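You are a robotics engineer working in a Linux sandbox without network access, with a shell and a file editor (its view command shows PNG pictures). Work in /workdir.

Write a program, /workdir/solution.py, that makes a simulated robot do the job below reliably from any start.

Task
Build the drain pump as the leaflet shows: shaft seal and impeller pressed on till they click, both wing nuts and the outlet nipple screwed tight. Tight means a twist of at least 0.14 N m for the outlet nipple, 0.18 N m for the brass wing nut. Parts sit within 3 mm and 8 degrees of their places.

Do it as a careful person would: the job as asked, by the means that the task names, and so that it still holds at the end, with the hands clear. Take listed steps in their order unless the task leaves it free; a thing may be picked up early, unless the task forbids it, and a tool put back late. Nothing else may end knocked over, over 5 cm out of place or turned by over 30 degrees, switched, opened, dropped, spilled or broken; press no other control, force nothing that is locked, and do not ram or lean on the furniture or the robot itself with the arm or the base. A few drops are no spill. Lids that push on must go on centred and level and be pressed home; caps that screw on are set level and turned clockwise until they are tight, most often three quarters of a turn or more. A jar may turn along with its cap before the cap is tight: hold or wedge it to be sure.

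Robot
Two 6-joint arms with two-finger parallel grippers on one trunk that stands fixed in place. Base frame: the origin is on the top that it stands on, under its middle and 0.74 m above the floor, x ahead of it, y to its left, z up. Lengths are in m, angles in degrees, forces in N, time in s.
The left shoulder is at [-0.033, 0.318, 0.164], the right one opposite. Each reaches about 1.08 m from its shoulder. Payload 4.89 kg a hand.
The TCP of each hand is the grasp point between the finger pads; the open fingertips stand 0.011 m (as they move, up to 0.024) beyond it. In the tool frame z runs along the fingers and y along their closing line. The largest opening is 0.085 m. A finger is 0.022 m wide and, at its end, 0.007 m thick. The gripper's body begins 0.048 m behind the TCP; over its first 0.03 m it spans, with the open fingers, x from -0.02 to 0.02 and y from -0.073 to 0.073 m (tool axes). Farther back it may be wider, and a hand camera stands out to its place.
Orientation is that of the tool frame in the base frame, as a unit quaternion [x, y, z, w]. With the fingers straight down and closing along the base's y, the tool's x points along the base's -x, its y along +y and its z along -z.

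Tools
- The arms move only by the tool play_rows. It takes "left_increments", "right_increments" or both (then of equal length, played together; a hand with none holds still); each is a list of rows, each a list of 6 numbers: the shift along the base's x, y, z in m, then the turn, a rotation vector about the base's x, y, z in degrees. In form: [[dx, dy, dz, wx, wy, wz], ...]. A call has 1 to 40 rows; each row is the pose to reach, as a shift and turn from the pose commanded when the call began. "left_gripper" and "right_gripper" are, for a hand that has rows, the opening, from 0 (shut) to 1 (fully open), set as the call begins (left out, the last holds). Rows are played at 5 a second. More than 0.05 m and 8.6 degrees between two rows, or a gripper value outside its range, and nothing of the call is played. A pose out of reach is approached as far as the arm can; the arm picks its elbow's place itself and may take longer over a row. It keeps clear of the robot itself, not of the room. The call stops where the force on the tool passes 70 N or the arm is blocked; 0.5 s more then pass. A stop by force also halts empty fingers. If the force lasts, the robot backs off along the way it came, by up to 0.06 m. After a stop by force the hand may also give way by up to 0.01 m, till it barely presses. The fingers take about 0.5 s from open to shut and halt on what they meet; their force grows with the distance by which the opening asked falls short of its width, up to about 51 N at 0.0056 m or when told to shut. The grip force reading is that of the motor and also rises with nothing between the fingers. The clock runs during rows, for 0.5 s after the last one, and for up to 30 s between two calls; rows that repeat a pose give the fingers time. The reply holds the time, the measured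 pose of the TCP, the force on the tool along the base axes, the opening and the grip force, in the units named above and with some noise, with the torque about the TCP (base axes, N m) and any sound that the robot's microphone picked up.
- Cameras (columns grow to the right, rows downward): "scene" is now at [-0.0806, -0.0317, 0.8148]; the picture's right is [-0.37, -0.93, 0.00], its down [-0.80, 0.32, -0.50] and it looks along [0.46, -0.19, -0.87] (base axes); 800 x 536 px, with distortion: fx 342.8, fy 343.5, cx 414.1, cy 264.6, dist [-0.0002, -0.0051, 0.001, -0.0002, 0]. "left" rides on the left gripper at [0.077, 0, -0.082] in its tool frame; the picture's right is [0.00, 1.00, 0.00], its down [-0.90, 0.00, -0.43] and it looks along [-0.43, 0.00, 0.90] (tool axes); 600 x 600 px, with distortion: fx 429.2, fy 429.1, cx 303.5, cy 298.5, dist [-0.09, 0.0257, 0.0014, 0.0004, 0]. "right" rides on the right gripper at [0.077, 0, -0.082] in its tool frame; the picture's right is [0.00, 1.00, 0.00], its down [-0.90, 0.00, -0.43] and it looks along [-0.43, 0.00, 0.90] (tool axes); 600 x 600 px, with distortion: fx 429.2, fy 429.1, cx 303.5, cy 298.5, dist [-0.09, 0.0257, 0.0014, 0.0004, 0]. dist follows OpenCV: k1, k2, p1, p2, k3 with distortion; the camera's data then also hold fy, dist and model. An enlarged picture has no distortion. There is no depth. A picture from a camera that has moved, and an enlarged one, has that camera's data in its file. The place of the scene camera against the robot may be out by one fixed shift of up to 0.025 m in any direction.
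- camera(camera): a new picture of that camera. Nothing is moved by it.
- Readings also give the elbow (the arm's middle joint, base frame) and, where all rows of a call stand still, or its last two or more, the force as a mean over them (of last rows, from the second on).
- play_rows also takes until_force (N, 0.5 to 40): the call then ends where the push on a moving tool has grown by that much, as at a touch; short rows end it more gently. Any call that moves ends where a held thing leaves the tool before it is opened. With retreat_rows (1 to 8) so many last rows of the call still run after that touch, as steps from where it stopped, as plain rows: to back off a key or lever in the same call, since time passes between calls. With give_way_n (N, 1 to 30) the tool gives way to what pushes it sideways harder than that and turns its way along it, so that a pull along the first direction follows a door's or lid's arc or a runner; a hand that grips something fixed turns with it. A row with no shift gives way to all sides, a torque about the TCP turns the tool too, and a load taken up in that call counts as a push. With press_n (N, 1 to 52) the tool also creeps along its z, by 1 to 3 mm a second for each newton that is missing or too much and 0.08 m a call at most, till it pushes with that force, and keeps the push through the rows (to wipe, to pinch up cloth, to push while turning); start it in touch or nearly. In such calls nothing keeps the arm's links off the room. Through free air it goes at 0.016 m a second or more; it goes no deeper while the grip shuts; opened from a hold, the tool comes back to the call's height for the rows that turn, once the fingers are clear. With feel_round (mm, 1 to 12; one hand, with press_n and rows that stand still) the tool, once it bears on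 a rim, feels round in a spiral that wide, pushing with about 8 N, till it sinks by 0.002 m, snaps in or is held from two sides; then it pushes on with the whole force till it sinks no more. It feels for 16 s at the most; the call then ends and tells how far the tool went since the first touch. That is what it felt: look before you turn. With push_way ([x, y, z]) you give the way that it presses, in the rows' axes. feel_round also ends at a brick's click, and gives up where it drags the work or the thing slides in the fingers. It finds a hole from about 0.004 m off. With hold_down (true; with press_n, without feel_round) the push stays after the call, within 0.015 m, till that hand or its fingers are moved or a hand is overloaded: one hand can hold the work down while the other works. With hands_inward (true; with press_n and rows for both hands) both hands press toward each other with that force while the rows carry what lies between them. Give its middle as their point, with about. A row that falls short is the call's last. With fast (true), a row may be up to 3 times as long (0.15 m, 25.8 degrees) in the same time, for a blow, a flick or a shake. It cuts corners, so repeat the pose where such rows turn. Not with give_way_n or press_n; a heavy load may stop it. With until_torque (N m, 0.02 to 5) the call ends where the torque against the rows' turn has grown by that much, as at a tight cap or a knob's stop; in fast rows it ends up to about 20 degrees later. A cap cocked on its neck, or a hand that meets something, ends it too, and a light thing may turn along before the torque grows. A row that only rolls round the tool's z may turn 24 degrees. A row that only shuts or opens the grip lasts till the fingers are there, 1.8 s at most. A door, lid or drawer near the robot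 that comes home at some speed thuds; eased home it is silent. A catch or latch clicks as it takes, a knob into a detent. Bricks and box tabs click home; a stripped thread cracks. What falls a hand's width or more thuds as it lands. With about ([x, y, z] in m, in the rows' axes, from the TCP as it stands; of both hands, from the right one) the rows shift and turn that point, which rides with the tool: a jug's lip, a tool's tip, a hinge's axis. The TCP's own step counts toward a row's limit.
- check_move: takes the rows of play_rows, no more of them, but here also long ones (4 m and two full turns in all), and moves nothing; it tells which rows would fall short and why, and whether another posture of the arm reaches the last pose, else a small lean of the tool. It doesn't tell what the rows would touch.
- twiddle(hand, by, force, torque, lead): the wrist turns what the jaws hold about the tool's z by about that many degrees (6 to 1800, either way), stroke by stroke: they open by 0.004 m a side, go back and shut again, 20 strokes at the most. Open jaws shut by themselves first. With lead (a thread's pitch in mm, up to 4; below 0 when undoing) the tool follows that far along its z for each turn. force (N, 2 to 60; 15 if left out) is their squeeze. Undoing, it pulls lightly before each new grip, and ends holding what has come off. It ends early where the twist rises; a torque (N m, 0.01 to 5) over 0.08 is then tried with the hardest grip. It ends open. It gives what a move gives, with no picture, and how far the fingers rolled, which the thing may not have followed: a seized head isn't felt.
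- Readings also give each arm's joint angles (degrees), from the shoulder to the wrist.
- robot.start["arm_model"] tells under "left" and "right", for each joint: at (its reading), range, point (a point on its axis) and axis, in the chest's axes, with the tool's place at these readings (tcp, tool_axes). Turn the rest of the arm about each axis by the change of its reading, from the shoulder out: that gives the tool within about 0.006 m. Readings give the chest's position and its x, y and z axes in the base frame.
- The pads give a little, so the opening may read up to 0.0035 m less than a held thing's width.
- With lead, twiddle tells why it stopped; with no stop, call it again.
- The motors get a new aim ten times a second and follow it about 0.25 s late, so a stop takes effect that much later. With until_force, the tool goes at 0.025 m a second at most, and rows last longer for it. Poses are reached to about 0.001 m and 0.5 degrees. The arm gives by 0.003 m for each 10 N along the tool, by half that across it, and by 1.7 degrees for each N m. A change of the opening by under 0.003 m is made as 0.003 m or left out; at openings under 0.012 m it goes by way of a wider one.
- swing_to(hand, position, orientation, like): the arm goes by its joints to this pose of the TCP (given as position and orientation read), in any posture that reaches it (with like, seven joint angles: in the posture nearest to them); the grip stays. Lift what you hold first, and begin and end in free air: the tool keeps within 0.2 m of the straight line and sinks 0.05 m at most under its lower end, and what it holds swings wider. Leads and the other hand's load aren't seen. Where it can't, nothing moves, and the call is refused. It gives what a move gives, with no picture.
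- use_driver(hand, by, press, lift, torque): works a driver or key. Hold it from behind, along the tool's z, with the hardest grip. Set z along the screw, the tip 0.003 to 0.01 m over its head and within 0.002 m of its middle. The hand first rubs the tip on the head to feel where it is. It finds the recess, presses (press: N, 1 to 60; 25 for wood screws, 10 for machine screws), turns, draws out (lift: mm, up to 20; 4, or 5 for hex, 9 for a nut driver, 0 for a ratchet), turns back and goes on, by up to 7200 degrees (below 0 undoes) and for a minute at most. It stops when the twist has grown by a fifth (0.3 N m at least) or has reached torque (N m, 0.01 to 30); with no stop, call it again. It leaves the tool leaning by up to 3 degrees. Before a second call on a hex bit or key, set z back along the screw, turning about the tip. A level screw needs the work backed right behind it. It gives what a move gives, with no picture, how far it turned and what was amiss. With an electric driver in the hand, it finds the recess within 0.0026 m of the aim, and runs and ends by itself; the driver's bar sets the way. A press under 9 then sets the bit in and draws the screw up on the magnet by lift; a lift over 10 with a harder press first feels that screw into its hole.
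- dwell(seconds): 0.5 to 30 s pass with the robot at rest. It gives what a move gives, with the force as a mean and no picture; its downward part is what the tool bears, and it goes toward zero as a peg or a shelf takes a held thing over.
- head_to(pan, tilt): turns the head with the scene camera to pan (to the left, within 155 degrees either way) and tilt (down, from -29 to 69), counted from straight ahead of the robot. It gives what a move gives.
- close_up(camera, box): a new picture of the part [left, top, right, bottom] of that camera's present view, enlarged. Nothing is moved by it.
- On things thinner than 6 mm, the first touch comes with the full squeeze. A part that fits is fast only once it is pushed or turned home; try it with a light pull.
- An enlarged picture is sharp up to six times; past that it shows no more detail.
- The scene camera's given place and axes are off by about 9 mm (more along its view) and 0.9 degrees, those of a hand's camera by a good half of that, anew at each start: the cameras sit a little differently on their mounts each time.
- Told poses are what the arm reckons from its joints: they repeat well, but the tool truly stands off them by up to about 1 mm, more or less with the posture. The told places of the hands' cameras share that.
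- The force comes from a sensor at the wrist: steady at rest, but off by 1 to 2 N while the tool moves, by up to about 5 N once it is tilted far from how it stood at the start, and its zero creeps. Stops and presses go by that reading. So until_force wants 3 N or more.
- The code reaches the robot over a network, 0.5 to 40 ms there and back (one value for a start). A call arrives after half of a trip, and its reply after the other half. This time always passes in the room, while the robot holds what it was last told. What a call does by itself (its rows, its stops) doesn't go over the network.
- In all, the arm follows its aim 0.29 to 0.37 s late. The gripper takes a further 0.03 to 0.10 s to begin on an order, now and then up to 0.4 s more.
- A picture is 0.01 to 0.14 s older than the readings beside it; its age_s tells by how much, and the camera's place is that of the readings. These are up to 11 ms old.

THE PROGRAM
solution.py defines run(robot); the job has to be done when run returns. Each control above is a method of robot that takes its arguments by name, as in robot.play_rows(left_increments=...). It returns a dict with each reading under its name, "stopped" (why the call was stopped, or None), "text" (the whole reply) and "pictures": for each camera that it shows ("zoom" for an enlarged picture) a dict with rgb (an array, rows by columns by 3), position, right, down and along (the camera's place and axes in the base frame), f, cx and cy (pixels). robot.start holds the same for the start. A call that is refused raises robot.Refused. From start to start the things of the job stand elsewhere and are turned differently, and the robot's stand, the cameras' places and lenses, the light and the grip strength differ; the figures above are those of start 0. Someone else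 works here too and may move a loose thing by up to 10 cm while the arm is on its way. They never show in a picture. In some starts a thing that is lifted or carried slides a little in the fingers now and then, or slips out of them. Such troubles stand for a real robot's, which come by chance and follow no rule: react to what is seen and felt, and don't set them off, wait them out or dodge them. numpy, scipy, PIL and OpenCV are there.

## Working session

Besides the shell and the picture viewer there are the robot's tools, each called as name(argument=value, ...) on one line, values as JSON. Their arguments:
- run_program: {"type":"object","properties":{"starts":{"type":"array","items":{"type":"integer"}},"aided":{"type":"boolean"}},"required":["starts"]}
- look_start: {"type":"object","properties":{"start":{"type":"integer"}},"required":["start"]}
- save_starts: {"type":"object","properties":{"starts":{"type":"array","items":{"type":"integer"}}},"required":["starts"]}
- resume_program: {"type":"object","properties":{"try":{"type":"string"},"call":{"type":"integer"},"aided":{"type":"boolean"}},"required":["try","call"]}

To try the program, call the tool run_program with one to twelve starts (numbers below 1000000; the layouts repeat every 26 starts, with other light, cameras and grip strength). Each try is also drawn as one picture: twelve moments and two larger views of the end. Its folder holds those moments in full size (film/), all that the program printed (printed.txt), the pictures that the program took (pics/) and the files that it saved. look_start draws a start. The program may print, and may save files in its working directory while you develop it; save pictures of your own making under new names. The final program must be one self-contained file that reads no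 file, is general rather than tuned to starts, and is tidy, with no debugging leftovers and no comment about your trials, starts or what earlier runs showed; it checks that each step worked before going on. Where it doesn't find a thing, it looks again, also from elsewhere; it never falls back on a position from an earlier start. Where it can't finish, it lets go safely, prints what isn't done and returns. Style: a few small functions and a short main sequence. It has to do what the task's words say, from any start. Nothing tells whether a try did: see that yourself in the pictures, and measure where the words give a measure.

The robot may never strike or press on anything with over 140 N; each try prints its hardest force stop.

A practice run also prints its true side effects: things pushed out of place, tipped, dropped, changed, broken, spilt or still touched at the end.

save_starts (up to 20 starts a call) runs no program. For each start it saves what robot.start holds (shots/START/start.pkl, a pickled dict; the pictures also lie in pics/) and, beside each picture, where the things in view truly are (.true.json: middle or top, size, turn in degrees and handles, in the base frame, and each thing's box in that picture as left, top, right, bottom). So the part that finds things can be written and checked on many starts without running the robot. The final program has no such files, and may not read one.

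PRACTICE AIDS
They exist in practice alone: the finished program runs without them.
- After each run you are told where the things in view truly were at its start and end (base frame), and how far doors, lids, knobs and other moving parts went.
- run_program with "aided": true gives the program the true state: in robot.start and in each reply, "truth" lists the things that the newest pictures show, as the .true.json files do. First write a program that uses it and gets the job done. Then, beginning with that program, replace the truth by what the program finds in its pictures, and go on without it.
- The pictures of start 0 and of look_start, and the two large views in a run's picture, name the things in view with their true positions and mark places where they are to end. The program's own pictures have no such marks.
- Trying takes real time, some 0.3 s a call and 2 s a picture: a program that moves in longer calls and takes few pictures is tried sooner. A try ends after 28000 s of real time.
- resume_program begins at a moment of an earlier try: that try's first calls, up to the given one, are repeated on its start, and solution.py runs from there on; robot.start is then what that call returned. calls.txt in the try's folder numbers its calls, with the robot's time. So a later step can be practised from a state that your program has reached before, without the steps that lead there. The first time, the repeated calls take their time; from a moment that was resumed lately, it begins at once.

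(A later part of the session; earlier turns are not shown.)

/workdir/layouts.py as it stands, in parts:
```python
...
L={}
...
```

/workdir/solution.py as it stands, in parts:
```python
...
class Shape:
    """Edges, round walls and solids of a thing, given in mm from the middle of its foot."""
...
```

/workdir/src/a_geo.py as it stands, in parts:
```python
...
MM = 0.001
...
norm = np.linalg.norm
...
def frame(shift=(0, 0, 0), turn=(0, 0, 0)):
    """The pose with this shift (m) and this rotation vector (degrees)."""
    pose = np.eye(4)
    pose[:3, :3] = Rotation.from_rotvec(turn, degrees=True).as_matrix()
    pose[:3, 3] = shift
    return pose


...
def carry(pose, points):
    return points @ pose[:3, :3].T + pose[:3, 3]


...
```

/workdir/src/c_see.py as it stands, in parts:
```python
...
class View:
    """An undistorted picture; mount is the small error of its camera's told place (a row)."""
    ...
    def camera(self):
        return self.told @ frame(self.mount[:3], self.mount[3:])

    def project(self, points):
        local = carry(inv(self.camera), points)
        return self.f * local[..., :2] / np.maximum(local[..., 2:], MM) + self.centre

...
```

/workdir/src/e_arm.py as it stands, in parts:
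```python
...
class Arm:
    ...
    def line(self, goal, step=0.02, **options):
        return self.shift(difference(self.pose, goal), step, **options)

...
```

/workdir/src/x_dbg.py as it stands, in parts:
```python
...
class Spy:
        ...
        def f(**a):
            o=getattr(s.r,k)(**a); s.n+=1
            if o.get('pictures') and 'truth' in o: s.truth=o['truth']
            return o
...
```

View /workdir/v/sv3.png

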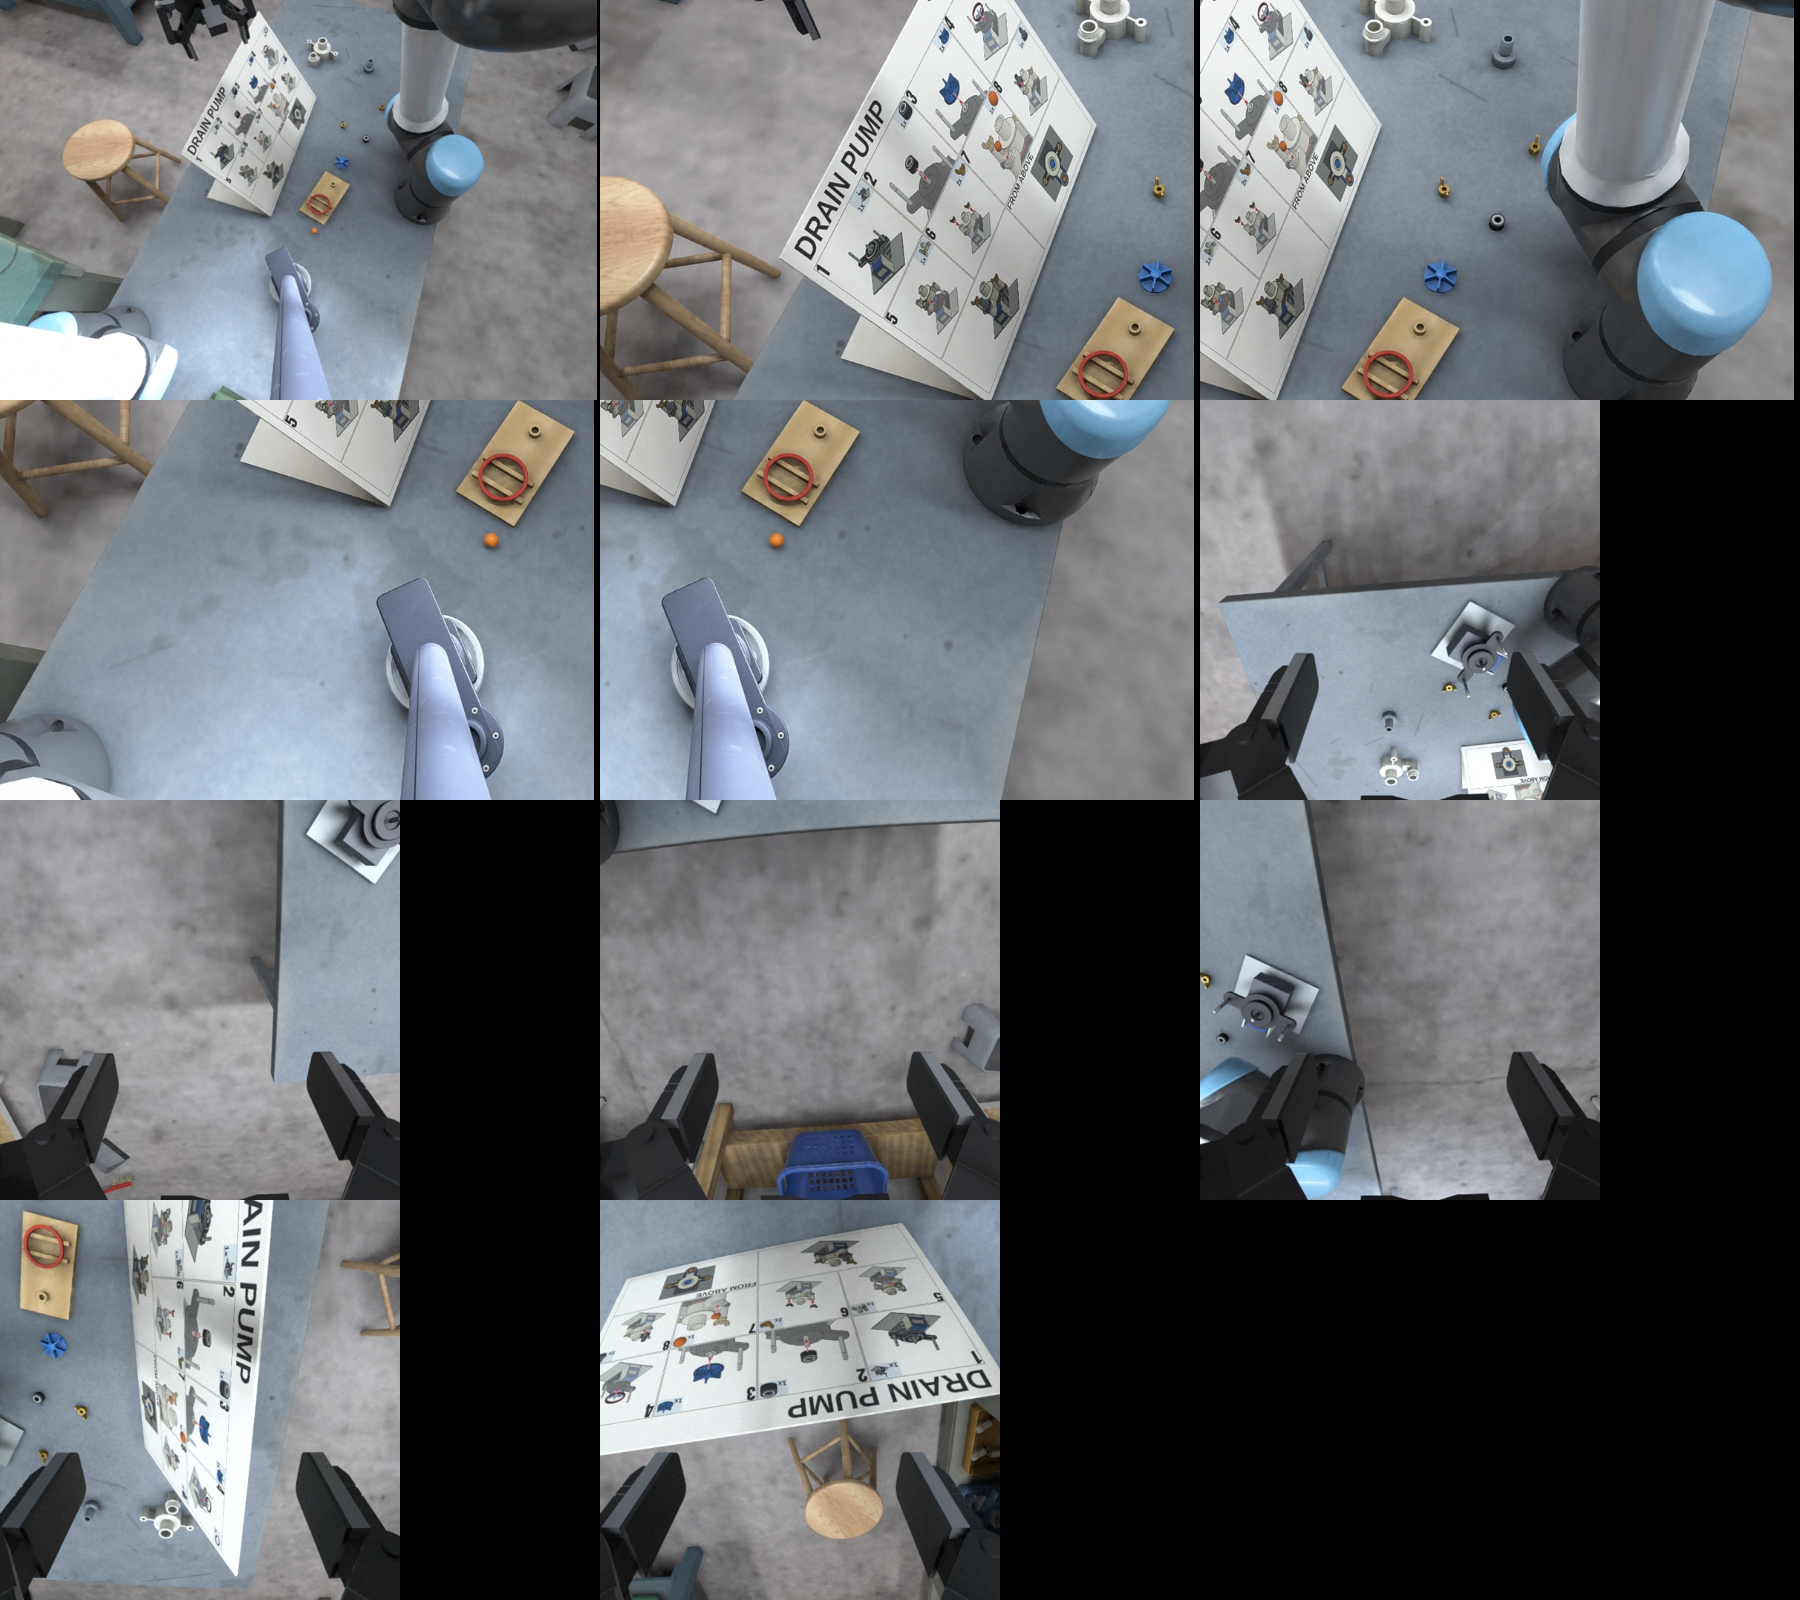

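```bash
cd /workdir
python3 - <<'EOF'
import pickle,glob,numpy as np
V=pickle.load(open('runs/010_start7/views.pkl','rb'))
print(type(V),len(V)); v=V[0]; print(type(v), [type(a) for a in v] if isinstance(v,(list,tuple)) else v.keys())
for v in V[:3]:
    p=[a for a in v if isinstance(a,dict) and 'rgb' in a][0]; print(p['rgb'].shape,p['f'],p['cx'],p['cy'])
from layouts import L
for s in range(26):
    print(s,[(t['name'][-7:],t['size'],t['foot_top_z'],t['yaw']) for t in L[s] if t['name'].split()[-1] in('leaflet','board')],[(np.round(t['centre'],3).tolist()) for t in L[s] if t['name'].split()[-1] in('ring','board','ball')])
for s in range(26):
    d=pickle.load(open(f'shots/{s}/start.pkl','rb')); print(s,d['head pan, tilt'],np.round(d['left_position'],2),d['left_joint angles'][0],np.round(d['right_position'],2),d['right_joint angles'])
EOF
grep -n "close_up" runs/008_start3/solution.py; tail -40 runs/024_start7/printed.txt | cut -c1-190
```

```text
<class 'list'> 36
<class 'tuple'> [<class 'str'>, <class 'dict'>, <class 'dict'>, <class 'numpy.ndarray'>, <class 'int'>]
(600, 600, 3) 638.0 301.8 302.3
(600, 600, 3) 638.0 301.8 302.3
(600, 600, 3) 638.0 301.8 302.3
0 [('leaflet', [0.42, 0.193, 0.265], [0.0, 0.265], -43.0), ('s board', [0.14, 0.08, 0.019], [0.0, 0.019], -50.0)] [[0.135, -0.104, 0.022], [0.304, -0.151, 0.008], [0.154, -0.127, 0.01]]
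1 [('leaflet', [0.42, 0.193, 0.265], [0.0, 0.265], -44.0)] [[0.08, -0.119, 0.022], [0.164, 0.02, 0.008]]
2 [('leaflet', [0.42, 0.193, 0.265], [0.0, 0.265], -47.0), ('s board', [0.14, 0.08, 0.019], [0.0, 0.019], -44.0)] [[0.185, -0.013, 0.022], [0.069, -0.277, 0.008], [0.207, -0.034, 0.01]]
3 [('leaflet', [0.42, 0.193, 0.265], [0.0, 0.265], -42.0), ('s board', [0.14, 0.08, 0.019], [0.0, 0.019], -57.0)] [[0.16, -0.153, 0.022], [0.101, -0.111, 0.008], [0.176, -0.179, 0.01]]
4 [] [[-0.047, -0.217, 0.022], [0.139, -0.119, 0.008]]
5 [('leaflet', [0.42, 0.193, 0.265], [0.0, 0.265], -40.0)] [[0.095, -0.2, 0.022], [0.263, -0.133, 0.008]]
6 [('leaflet', [0.42, 0.193, 0.265], [0.0, 0.265], -42.0), ('s board', [0.14, 0.08, 0.019], [0.0, 0.019], -45.0)] [[0.151, -0.085, 0.022], [0.247, -0.077, 0.008], [0.172, -0.106, 0.01]]
7 [('leaflet', [0.42, 0.193, 0.265], [0.0, 0.265], -41.0)] [[0.101, -0.072, 0.022], [0.221, -0.182, 0.008]]
8 [('leaflet', [0.42, 0.193, 0.265], [0.0, 0.265], -43.0), ('s board', [0.14, 0.08, 0.019], [0.0, 0.019], -48.0)] [[0.16, -0.012, 0.022], [0.283, -0.208, 0.008], [0.18, -0.035, 0.01]]
9 [('leaflet', [0.42, 0.193, 0.265], [0.0, 0.265], -47.0), ('s board', [0.14, 0.08, 0.019], [0.0, 0.019], -19.0)] [[0.132, -0.04, 0.022], [0.049, -0.068, 0.008], [0.16, -0.05, 0.01]]
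10 [] [[-0.034, -0.263, 0.022], [0.105, -0.037, 0.008]]
11 [('leaflet', [0.42, 0.193, 0.265], [0.0, 0.265], -51.0)] [[-0.035, 0.182, 0.022], [-0.111, -0.006, 0.008]]
12 [('leaflet', [0.42, 0.193, 0.265], [0.0, 0.265], -48.0)] [[0.159, -0.19, 0.022], [0.105, 0.004, 0.008]]
13 [('leaflet', [0.42, 0.193, 0.265], [0.0, 0.265], -48.0)] [[0.06, 0.137, 0.022], [0.136, -0.292, 0.008]]
14 [('leaflet', [0.42, 0.193, 0.265], [0.0, 0.265], -44.0)] [[0.087, -0.075, 0.022], [0.131, -0.274, 0.008]]
15 [('leaflet', [0.42, 0.193, 0.265], [0.0, 0.265], -43.0)] [[0.124, -0.061, 0.022], [0.082, -0.127, 0.008]]
16 [('leaflet', [0.42, 0.193, 0.265], [0.0, 0.265], -40.0), ('s board', [0.14, 0.08, 0.019], [0.0, 0.019], -20.0)] [[0.133, -0.097, 0.022], [0.268, -0.226, 0.008], [0.162, -0.107, 0.01]]
17 [('leaflet', [0.42, 0.193, 0.265], [0.0, 0.265], -42.0)] [[0.067, -0.097, 0.022], [0.306, -0.163, 0.008]]
18 [('leaflet', [0.42, 0.193, 0.265], [0.0, 0.265], -35.0), ('s board', [0.14, 0.08, 0.019], [0.0, 0.019], -58.0)] [[0.157, -0.088, 0.022], [0.412, -0.313, 0.008], [0.173, -0.113, 0.01]]
19 [('leaflet', [0.42, 0.193, 0.265], [0.0, 0.265], -41.0), ('s board', [0.14, 0.08, 0.019], [0.0, 0.019], -9.0)] [[0.134, -0.058, 0.022], [0.26, -0.444, 0.008], [0.164, -0.063, 0.01]]
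20 [('leaflet', [0.42, 0.193, 0.265], [0.0, 0.265], -45.0), ('s board', [0.14, 0.08, 0.019], [0.0, 0.019], -42.0)] [[0.16, -0.08, 0.022], [0.148, 0.012, 0.008], [0.183, -0.1, 0.01]]
21 [('leaflet', [0.42, 0.193, 0.265], [0.0, 0.265], -41.0), ('s board', [0.14, 0.08, 0.019], [0.0, 0.019], -53.0)] [[0.147, -0.089, 0.022], [0.242, -0.058, 0.008], [0.165, -0.113, 0.01]]
22 [('leaflet', [0.42, 0.193, 0.265], [0.0, 0.265], -43.0)] [[0.163, -0.086, 0.022], [0.289, -0.204, 0.008]]
23 [('leaflet', [0.42, 0.193, 0.265], [0.0, 0.265], -42.0), ('s board', [0.14, 0.08, 0.019], [0.0, 0.019], -35.0)] [[0.171, -0.136, 0.022], [0.235, -0.133, 0.017], [0.195, -0.154, 0.01]]
24 [('leaflet', [0.42, 0.193, 0.265], [0.0, 0.265], -42.0), ('s board', [0.14, 0.08, 0.019], [0.0, 0.019], -35.0)] [[0.121, -0.065, 0.022], [0.303, -0.152, 0.008], [0.146, -0.083, 0.01]]
25 [('leaflet', [0.42, 0.193, 0.265], [0.0, 0.265], -43.0)] [[0.238, -0.126, 0.022], [0.11, 0.014, 0.008]]
0 [-21.8, 60.0] [ 0.38 -0.06  0.31] 42.5 [ 0.31 -0.78  0.27] [-73.5, -9.7, 0.0, 109.8, 100.1, 90.0, -73.5]
1 [-39.6, 63.9] [ 0.56 -0.    0.33] 28.2 [ 0.3  -0.77  0.34] [-74.2, -11.8, 0.0, 100.9, 89.1, 89.9, -74.1]
2 [-37.2, 63.2] [ 0.47 -0.    0.3 ] 32.4 [ 0.14 -0.79  0.32] [-98.2, -19.2, 0.0, 109.5, 90.3, 90.0, -98.2]
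3 [-31.3, 55.3] [ 0.38 -0.06  0.36] 42.5 [ 0.16 -0.8   0.31] [-94.5, -15.9, 0.0, 109.4, 93.5, 90.0, -94.5]
4 [12.1, 68.2] [0.44 0.55 0.37] -38.9 [0.39 0.04 0.34] [40.5, 7.1, 0.0, 83.3, 90.4, 90.0, 40.5]
5 [-52.9, 55.7] [ 0.47 -0.07  0.27] 38.1 [ 0.4  -0.62  0.36] [-50.6, -15.9, 0.0, 101.0, 85.2, 90.0, -50.6]
6 [-24.1, 59.3] [ 0.39 -0.05  0.33] 41.6 [ 0.52 -0.54  0.29] [-30.6, -4.4, 0.0, 103.2, 98.8, 90.0, -30.6]
7 [-30.0, 60.5] [ 0.47 -0.06  0.29] 37.2 [ 0.39 -0.45  0.32] [-29.0, -26.5, 0.0, 114.3, 87.8, 90.1, -29.1]
8 [-49.1, 58.3] [ 0.39 -0.04  0.36] 40.5 [ 0.5  -0.17  0.27] [14.3, 0.3, 0.0, 100.7, 101.0, 90.0, 14.3]
9 [-35.8, 60.1] [ 0.47 -0.09  0.3 ] 39.7 [ 0.4  -0.44  0.35] [-26.6, -24.1, 0.0, 108.8, 84.7, 89.9, -26.6]
10 [6.3, 71.8] [0.44 0.54 0.31] -36.8 [0.47 0.03 0.29] [35.1, 14.9, 0.0, 81.2, 96.2, 90.1, 35.1]
11 [-18.6, 67.2] [ 0.47 -0.05  0.28] 36.8 [ 0.65 -0.28  0.28] [0.4, 14.4, 0.0, 83.1, 97.6, 90.0, 0.4]
12 [-34.2, 59.7] [ 0.38 -0.06  0.37] 42.2 [ 0.45 -0.67  0.36] [-49.4, -6.2, 0.0, 93.5, 87.3, 90.0, -49.5]
13 [-14.3, 64.2] [ 0.38 -0.05  0.34] 41.9 [ 0.3  -0.78  0.37] [-73.9, -11.1, 0.0, 96.4, 85.3, 89.9, -74.0]
14 [-53.2, 61.0] [ 0.47 -0.05  0.28] 36.6 [ 0.32 -0.79  0.35] [-72.6, -8.5, 0.0, 96.9, 88.4, 90.0, -72.6]
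15 [-20.9, 60.2] [ 0.56 -0.    0.32] 28.2 [ 0.39 -0.52  0.32] [-39.8, -25.1, 0.0, 113.9, 88.8, 90.0, -39.8]
16 [-35.7, 58.7] [ 0.47 -0.02  0.3 ] 34.0 [ 0.17 -0.81  0.36] [-93.3, -14.4, 0.0, 100.2, 85.6, 90.0, -93.3]
17 [-37.5, 60.5] [ 0.47 -0.09  0.31] 39.9 [ 0.33 -0.46  0.3 ] [-37.8, -37.3, 0.0, 122.0, 84.7, 90.0, -37.8]
18 [-30.1, 58.0] [ 0.38 -0.05  0.32] 42.0 [ 0.29 -0.37  0.36] [-23.2, -40.9, 0.0, 113.3, 72.6, 90.0, -23.2]
19 [-28.3, 59.0] [ 0.39 -0.01  0.27] 38.2 [ 0.35 -0.5   0.28] [-41.6, -32.0, 0.0, 122.0, 90.0, 90.0, -41.6]
20 [-26.6, 58.8] [ 0.39 -0.04  0.34] 40.7 [ 0.3  -0.78  0.31] [-73.6, -10.6, 0.0, 105.5, 94.9, 90.0, -73.6]
21 [-41.9, 54.8] [ 0.47 -0.02  0.29] 34.3 [ 0.26 -0.65  0.36] [157.1, -83.1, 0.0, 90.6, 7.4, 90.0, 157.0]
22 [-43.6, 56.6] [ 0.47 -0.08  0.36] 39.1 [ 0.38 -0.59  0.35] [-49.2, -21.1, 0.0, 106.2, 85.1, 90.1, -49.2]
23 [-34.2, 58.3] [ 0.47 -0.06  0.28] 37.6 [ 0.35 -0.9   0.36] [-72.7, 7.1, 0.0, 80.2, 87.3, 90.0, -72.7]
24 [-36.5, 59.8] [ 0.38 -0.05  0.27] 41.7 [ 0.44 -0.51  0.29] [-33.5, -17.6, 0.0, 113.4, 95.7, 90.0, -33.4]
25 [-25.2, 58.9] [ 0.56 -0.    0.34] 28.5 [ 0.55 -0.57  0.33] [-32.8, 0.2, 0.0, 92.5, 92.7, 90.0, -32.7]
96:    for b in ([140,60,480,288],[320,60,660,288],[140,230,480,458],[320,230,660,458]): keep(robot.close_up(camera='scene',box=b),'zoom')
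z107.7    t=348 (309.7 -448.8 134.5 | -8.1 lean 0.4) w=14.7 g=40 F=[-4.4  3.1  6.4] T=[-0.11  0.14  0.02]  
z107.8    t=349 (309.7 -448.8 134.6 | -8.1 lean 0.3) w=14.7 g=40 F=[ 1.4  0.6 -5.9] T=[-0.17  0.11 -0.03]  
  seen motor_d (350.2 -415.9 0.0 | 38.5 lean 0.0) share 0.64
   truth pump housing [0.363, -0.433, 0.101] [0.07, 0.132] 38.0 2
-31.2
   z106.8 148 [-0.09  0.23  0.02] [-6.6 -1.1  1. ]  []
   z105.9 148 [-0.06  0.08  0.03] [-5.4 -1.5  0.8]  []
   z105.2 148 [-0.06  0.13  0.02] [-5.7 -2.   0.9]  []
   z105.1 148 [0.03 0.21 0.02] [-4.8 -2.2  0.6]  []
   z105.0 148 [-0.05  0.14  0.03] [-5.6 -1.6  0.7]  []
   z104.8 148 [-0.26  0.2   0.07] [-5.2 -0.9  0.5]  []
   z104.8 28 [-0.06  0.05 -0.09] [0.  0.7 1.1] STOP []
   ramp [0.05, 0.07, 0.04, 0.05, 0.09, 0.06, 0.04, 0.03, 0.05, 0.0, 0.03, 0.03, 0.01, 0.07, 0.05, 0.05, 0.03] z103.9 []
   truth brass wing nut [0.39, -0.384, 0.112] [0.103, 0.121] 173.0 0
   truth brass wing nut [0.309, -0.449, 0.114] [0.105, 0.123] -179.0 0
   truth pump housing [0.363, -0.433, 0.1] [0.07, 0.131] 38.0 1
  seen motor_d (350.0 -416.1 0.0 | 38.7 lean 0.0) share 0.69
   truth pump housing [0.363, -0.433, 0.1] [0.07, 0.131] 38.0 1
-167.6
   z102.2 -166 [-0.11  0.05 -0.32] [1.5 1.2 1.1] STOP []
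   ramp [0.2, 0.27, 0.3, 0.35] z101.6 []
   truth brass wing nut [0.39, -0.384, 0.112] [0.102, 0.121] 144.0 0
   truth brass wing nut [0.308, -0.448, 0.114] [0.105, 0.123] -178.0 0
   truth pump housing [0.363, -0.433, 0.1] [0.07, 0.131] 38.0 1
  seen motor_d (349.4 -415.9 0.0 | 37.9 lean 0.0) share 0.68
   truth pump housing [0.363, -0.433, 0.1] [0.07, 0.131] 38.0 1
-16.8
   z104.2 -14 [-0.03  0.06 -0.12] [1.3 0.3 1.5] STOP []
   ramp [0.06, 0.09, 0.1, 0.1, 0.1, 0.1, 0.07, 0.11, 0.1, 0.1, 0.1, 0.11, 0.1, 0.1, 0.1, 0.12, 0.09, 0.13, 0.06, 0.1, 0.09, 0.13] z103.5 []
   truth brass wing nut [0.391, -0.384, 0.112] [0.103, 0.121] 146.0 0
   truth brass wing nut [0.308, -0.448, 0.113] [0.104, 0.122] 5.0 0
   truth pump housing [0.362, -0.433, 0.1] [0.07, 0.13] 37.0 1
  seen motor_d (349.8 -415.6 0.0 | 37.6 lean 0.0) share 0.72
   truth pump housing [0.362, -0.433, 0.1] [0.07, 0.13] 37.0 1
-135.1
   z102.0 -136 [-0.11 -0.01  0.26] [-0.2  0.   0.8] STOP []
   ramp [0.51] z101.8 []
   truth brass wing nut [0.391, -0.385, 0.112] [0.103, 0.121] 137.0 0
   truth brass wing nut [0.304, -0.441, 0.113] [0.104, 0.122] 0.0 0
   truth pump housing [0.359, -0.431, 0.1] [0.07, 0.13] 32.0 1
```

```bash
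cd /workdir && cat > dev/data.py <<'EOF'
import pickle,glob,cv2,numpy as np,sys
sys.path.insert(0,'/workdir')
from layouts import L
def lib(*names):
    g={}
    for n in names: exec(compile(open(f'/workdir/src/{n}.py').read(),n,'exec'),g)
    return g
def undist(p):
    if 'dist' not in p: return p
    K=np.array([[p['f'],0,p['cx']],[0,p['fy'],p['cy']],[0,0,1]]); K2=K.copy(); K2[1,1]=p['f']
    q=dict(p); q['rgb']=cv2.undistort(p['rgb'],K,np.array(p['dist']),None,K2); return q
SURV={int(f.split('start')[1].split('/')[0]):f for f in glob.glob('/workdir/runs/00[89]_start*/survey.pkl')}
def survey(s): return [(k,undist(p),r) for k,p,r in pickle.load(open(SURV[s],'rb'))[0]]
def truth(s,name): return [t for t in L[s] if t['name'].endswith(name)]
EOF
cat > dev/lf.py <<'EOF'
from data import *
globals().update(lib('a_geo','b_shapes','c_see'))
S=survey(23); t=truth(23,'board')[0]; ims=[]
for k,p,r in S:
    v=View(p,np.zeros(6)); u=v.project(np.array([t['centre']]))[0]; h=int(0.11*v.f/norm(v.camera[:3,3]-t['centre']))
    if (u>20).all() and u[0]<p['rgb'].shape[1]-20 and u[1]<p['rgb'].shape[0]-20:
        ims.append(cv2.resize(cv2.getRectSubPix(p['rgb'],(2*h,2*h),tuple(map(float,u))),(450,450),interpolation=cv2.INTER_CUBIC))
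top=np.hstack((ims+[0*ims[0]]*4)[:4])
S=survey(3); t=truth(3,'leaflet')[0]; pose=frame((*t['centre'][:2],0),(0,0,t['yaw']))
o=[]
for i in (0,10):
    v=View(S[i][1],np.zeros(6)); a,b=np.meshgrid(np.arange(-225,225,.5),np.arange(350,-20,-.5))
    sl=np.radians(54.8); P=np.stack([a,-97+b*np.cos(sl),b*np.sin(sl)],-1)*MM
    o.append(cv2.remap(v.rgb,v.project(carry(pose,P)).astype(np.float32),None,cv2.INTER_CUBIC))
cv2.imwrite('/workdir/v/a.png',np.vstack([top,np.hstack(o)])[...,::-1])
EOF
cd dev && python3 lf.py
```

```text
(no output)
```

View /workdir/v/a.png

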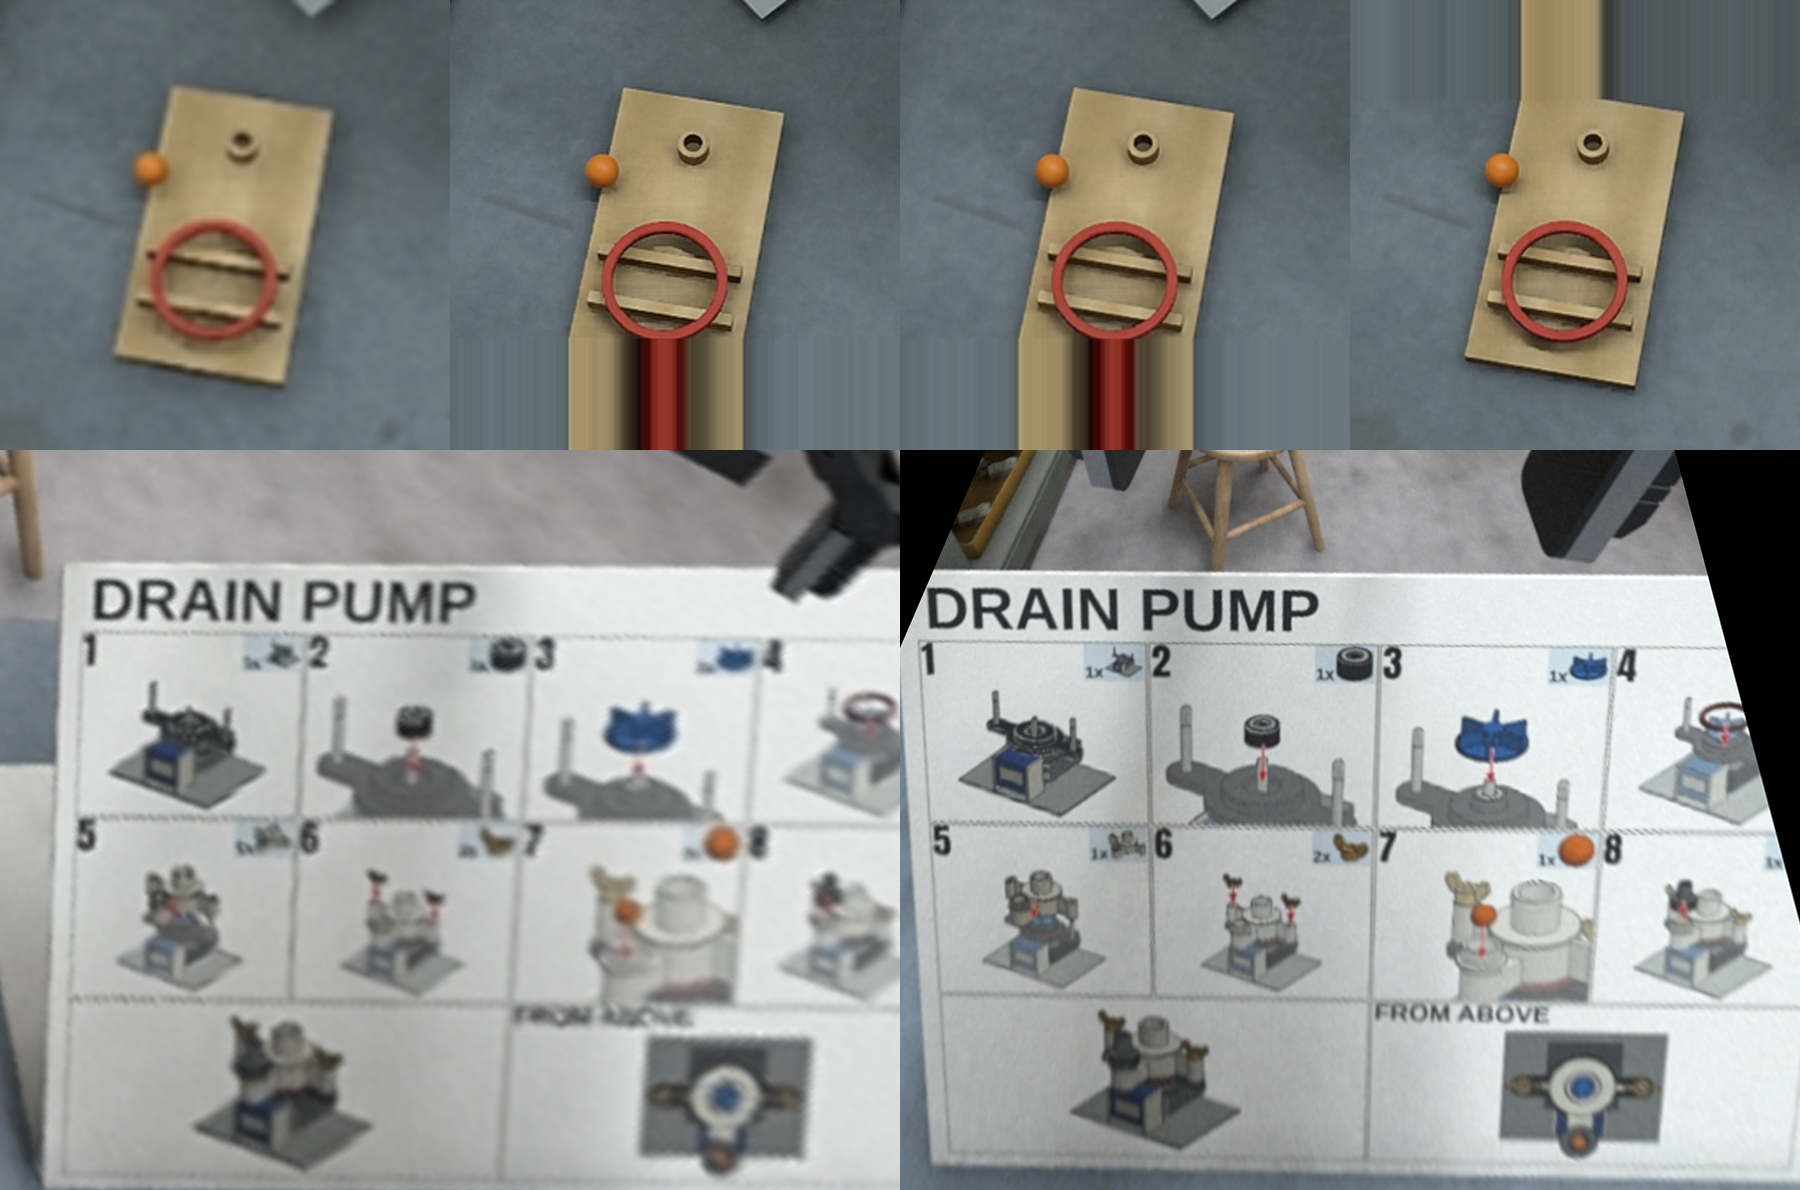

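```bash
cd /workdir && cat > dev/lf.py <<'EOF'
from data import *
globals().update(lib('a_geo','b_shapes','c_see'))
o=[]
for s,i in ((3,10),(3,9),(23,1),(11,1)):
    S=survey(s); t=truth(s,'leaflet')[0]; pose=frame((*t['centre'][:2],0),(0,0,t['yaw']))
    v=View(S[i][1],np.zeros(6)); a,b=np.meshgrid(np.arange(-225,225,.5),np.arange(320,-20,-.5))
    sl=np.radians(62); P=np.stack([a,-95+b*np.cos(sl),2+b*np.sin(sl)],-1)*MM
    im=cv2.remap(v.rgb,v.project(carry(pose,P)).astype(np.float32),None,cv2.INTER_CUBIC)
    for x in (-210,-100,0,100,210): cv2.line(im,(2*(x+225),0),(2*(x+225),680),(255,0,255),1)
    for y in (0,100,200,297): cv2.line(im,(0,2*(320-y)),(900,2*(320-y)),(255,0,255),1)
    o.append(im)
cv2.imwrite('/workdir/v/a.png',np.vstack([np.hstack(o[:2]),np.hstack(o[2:])])[...,::-1])
EOF
cd dev && python3 lf.py
```

```text
(no output)
```

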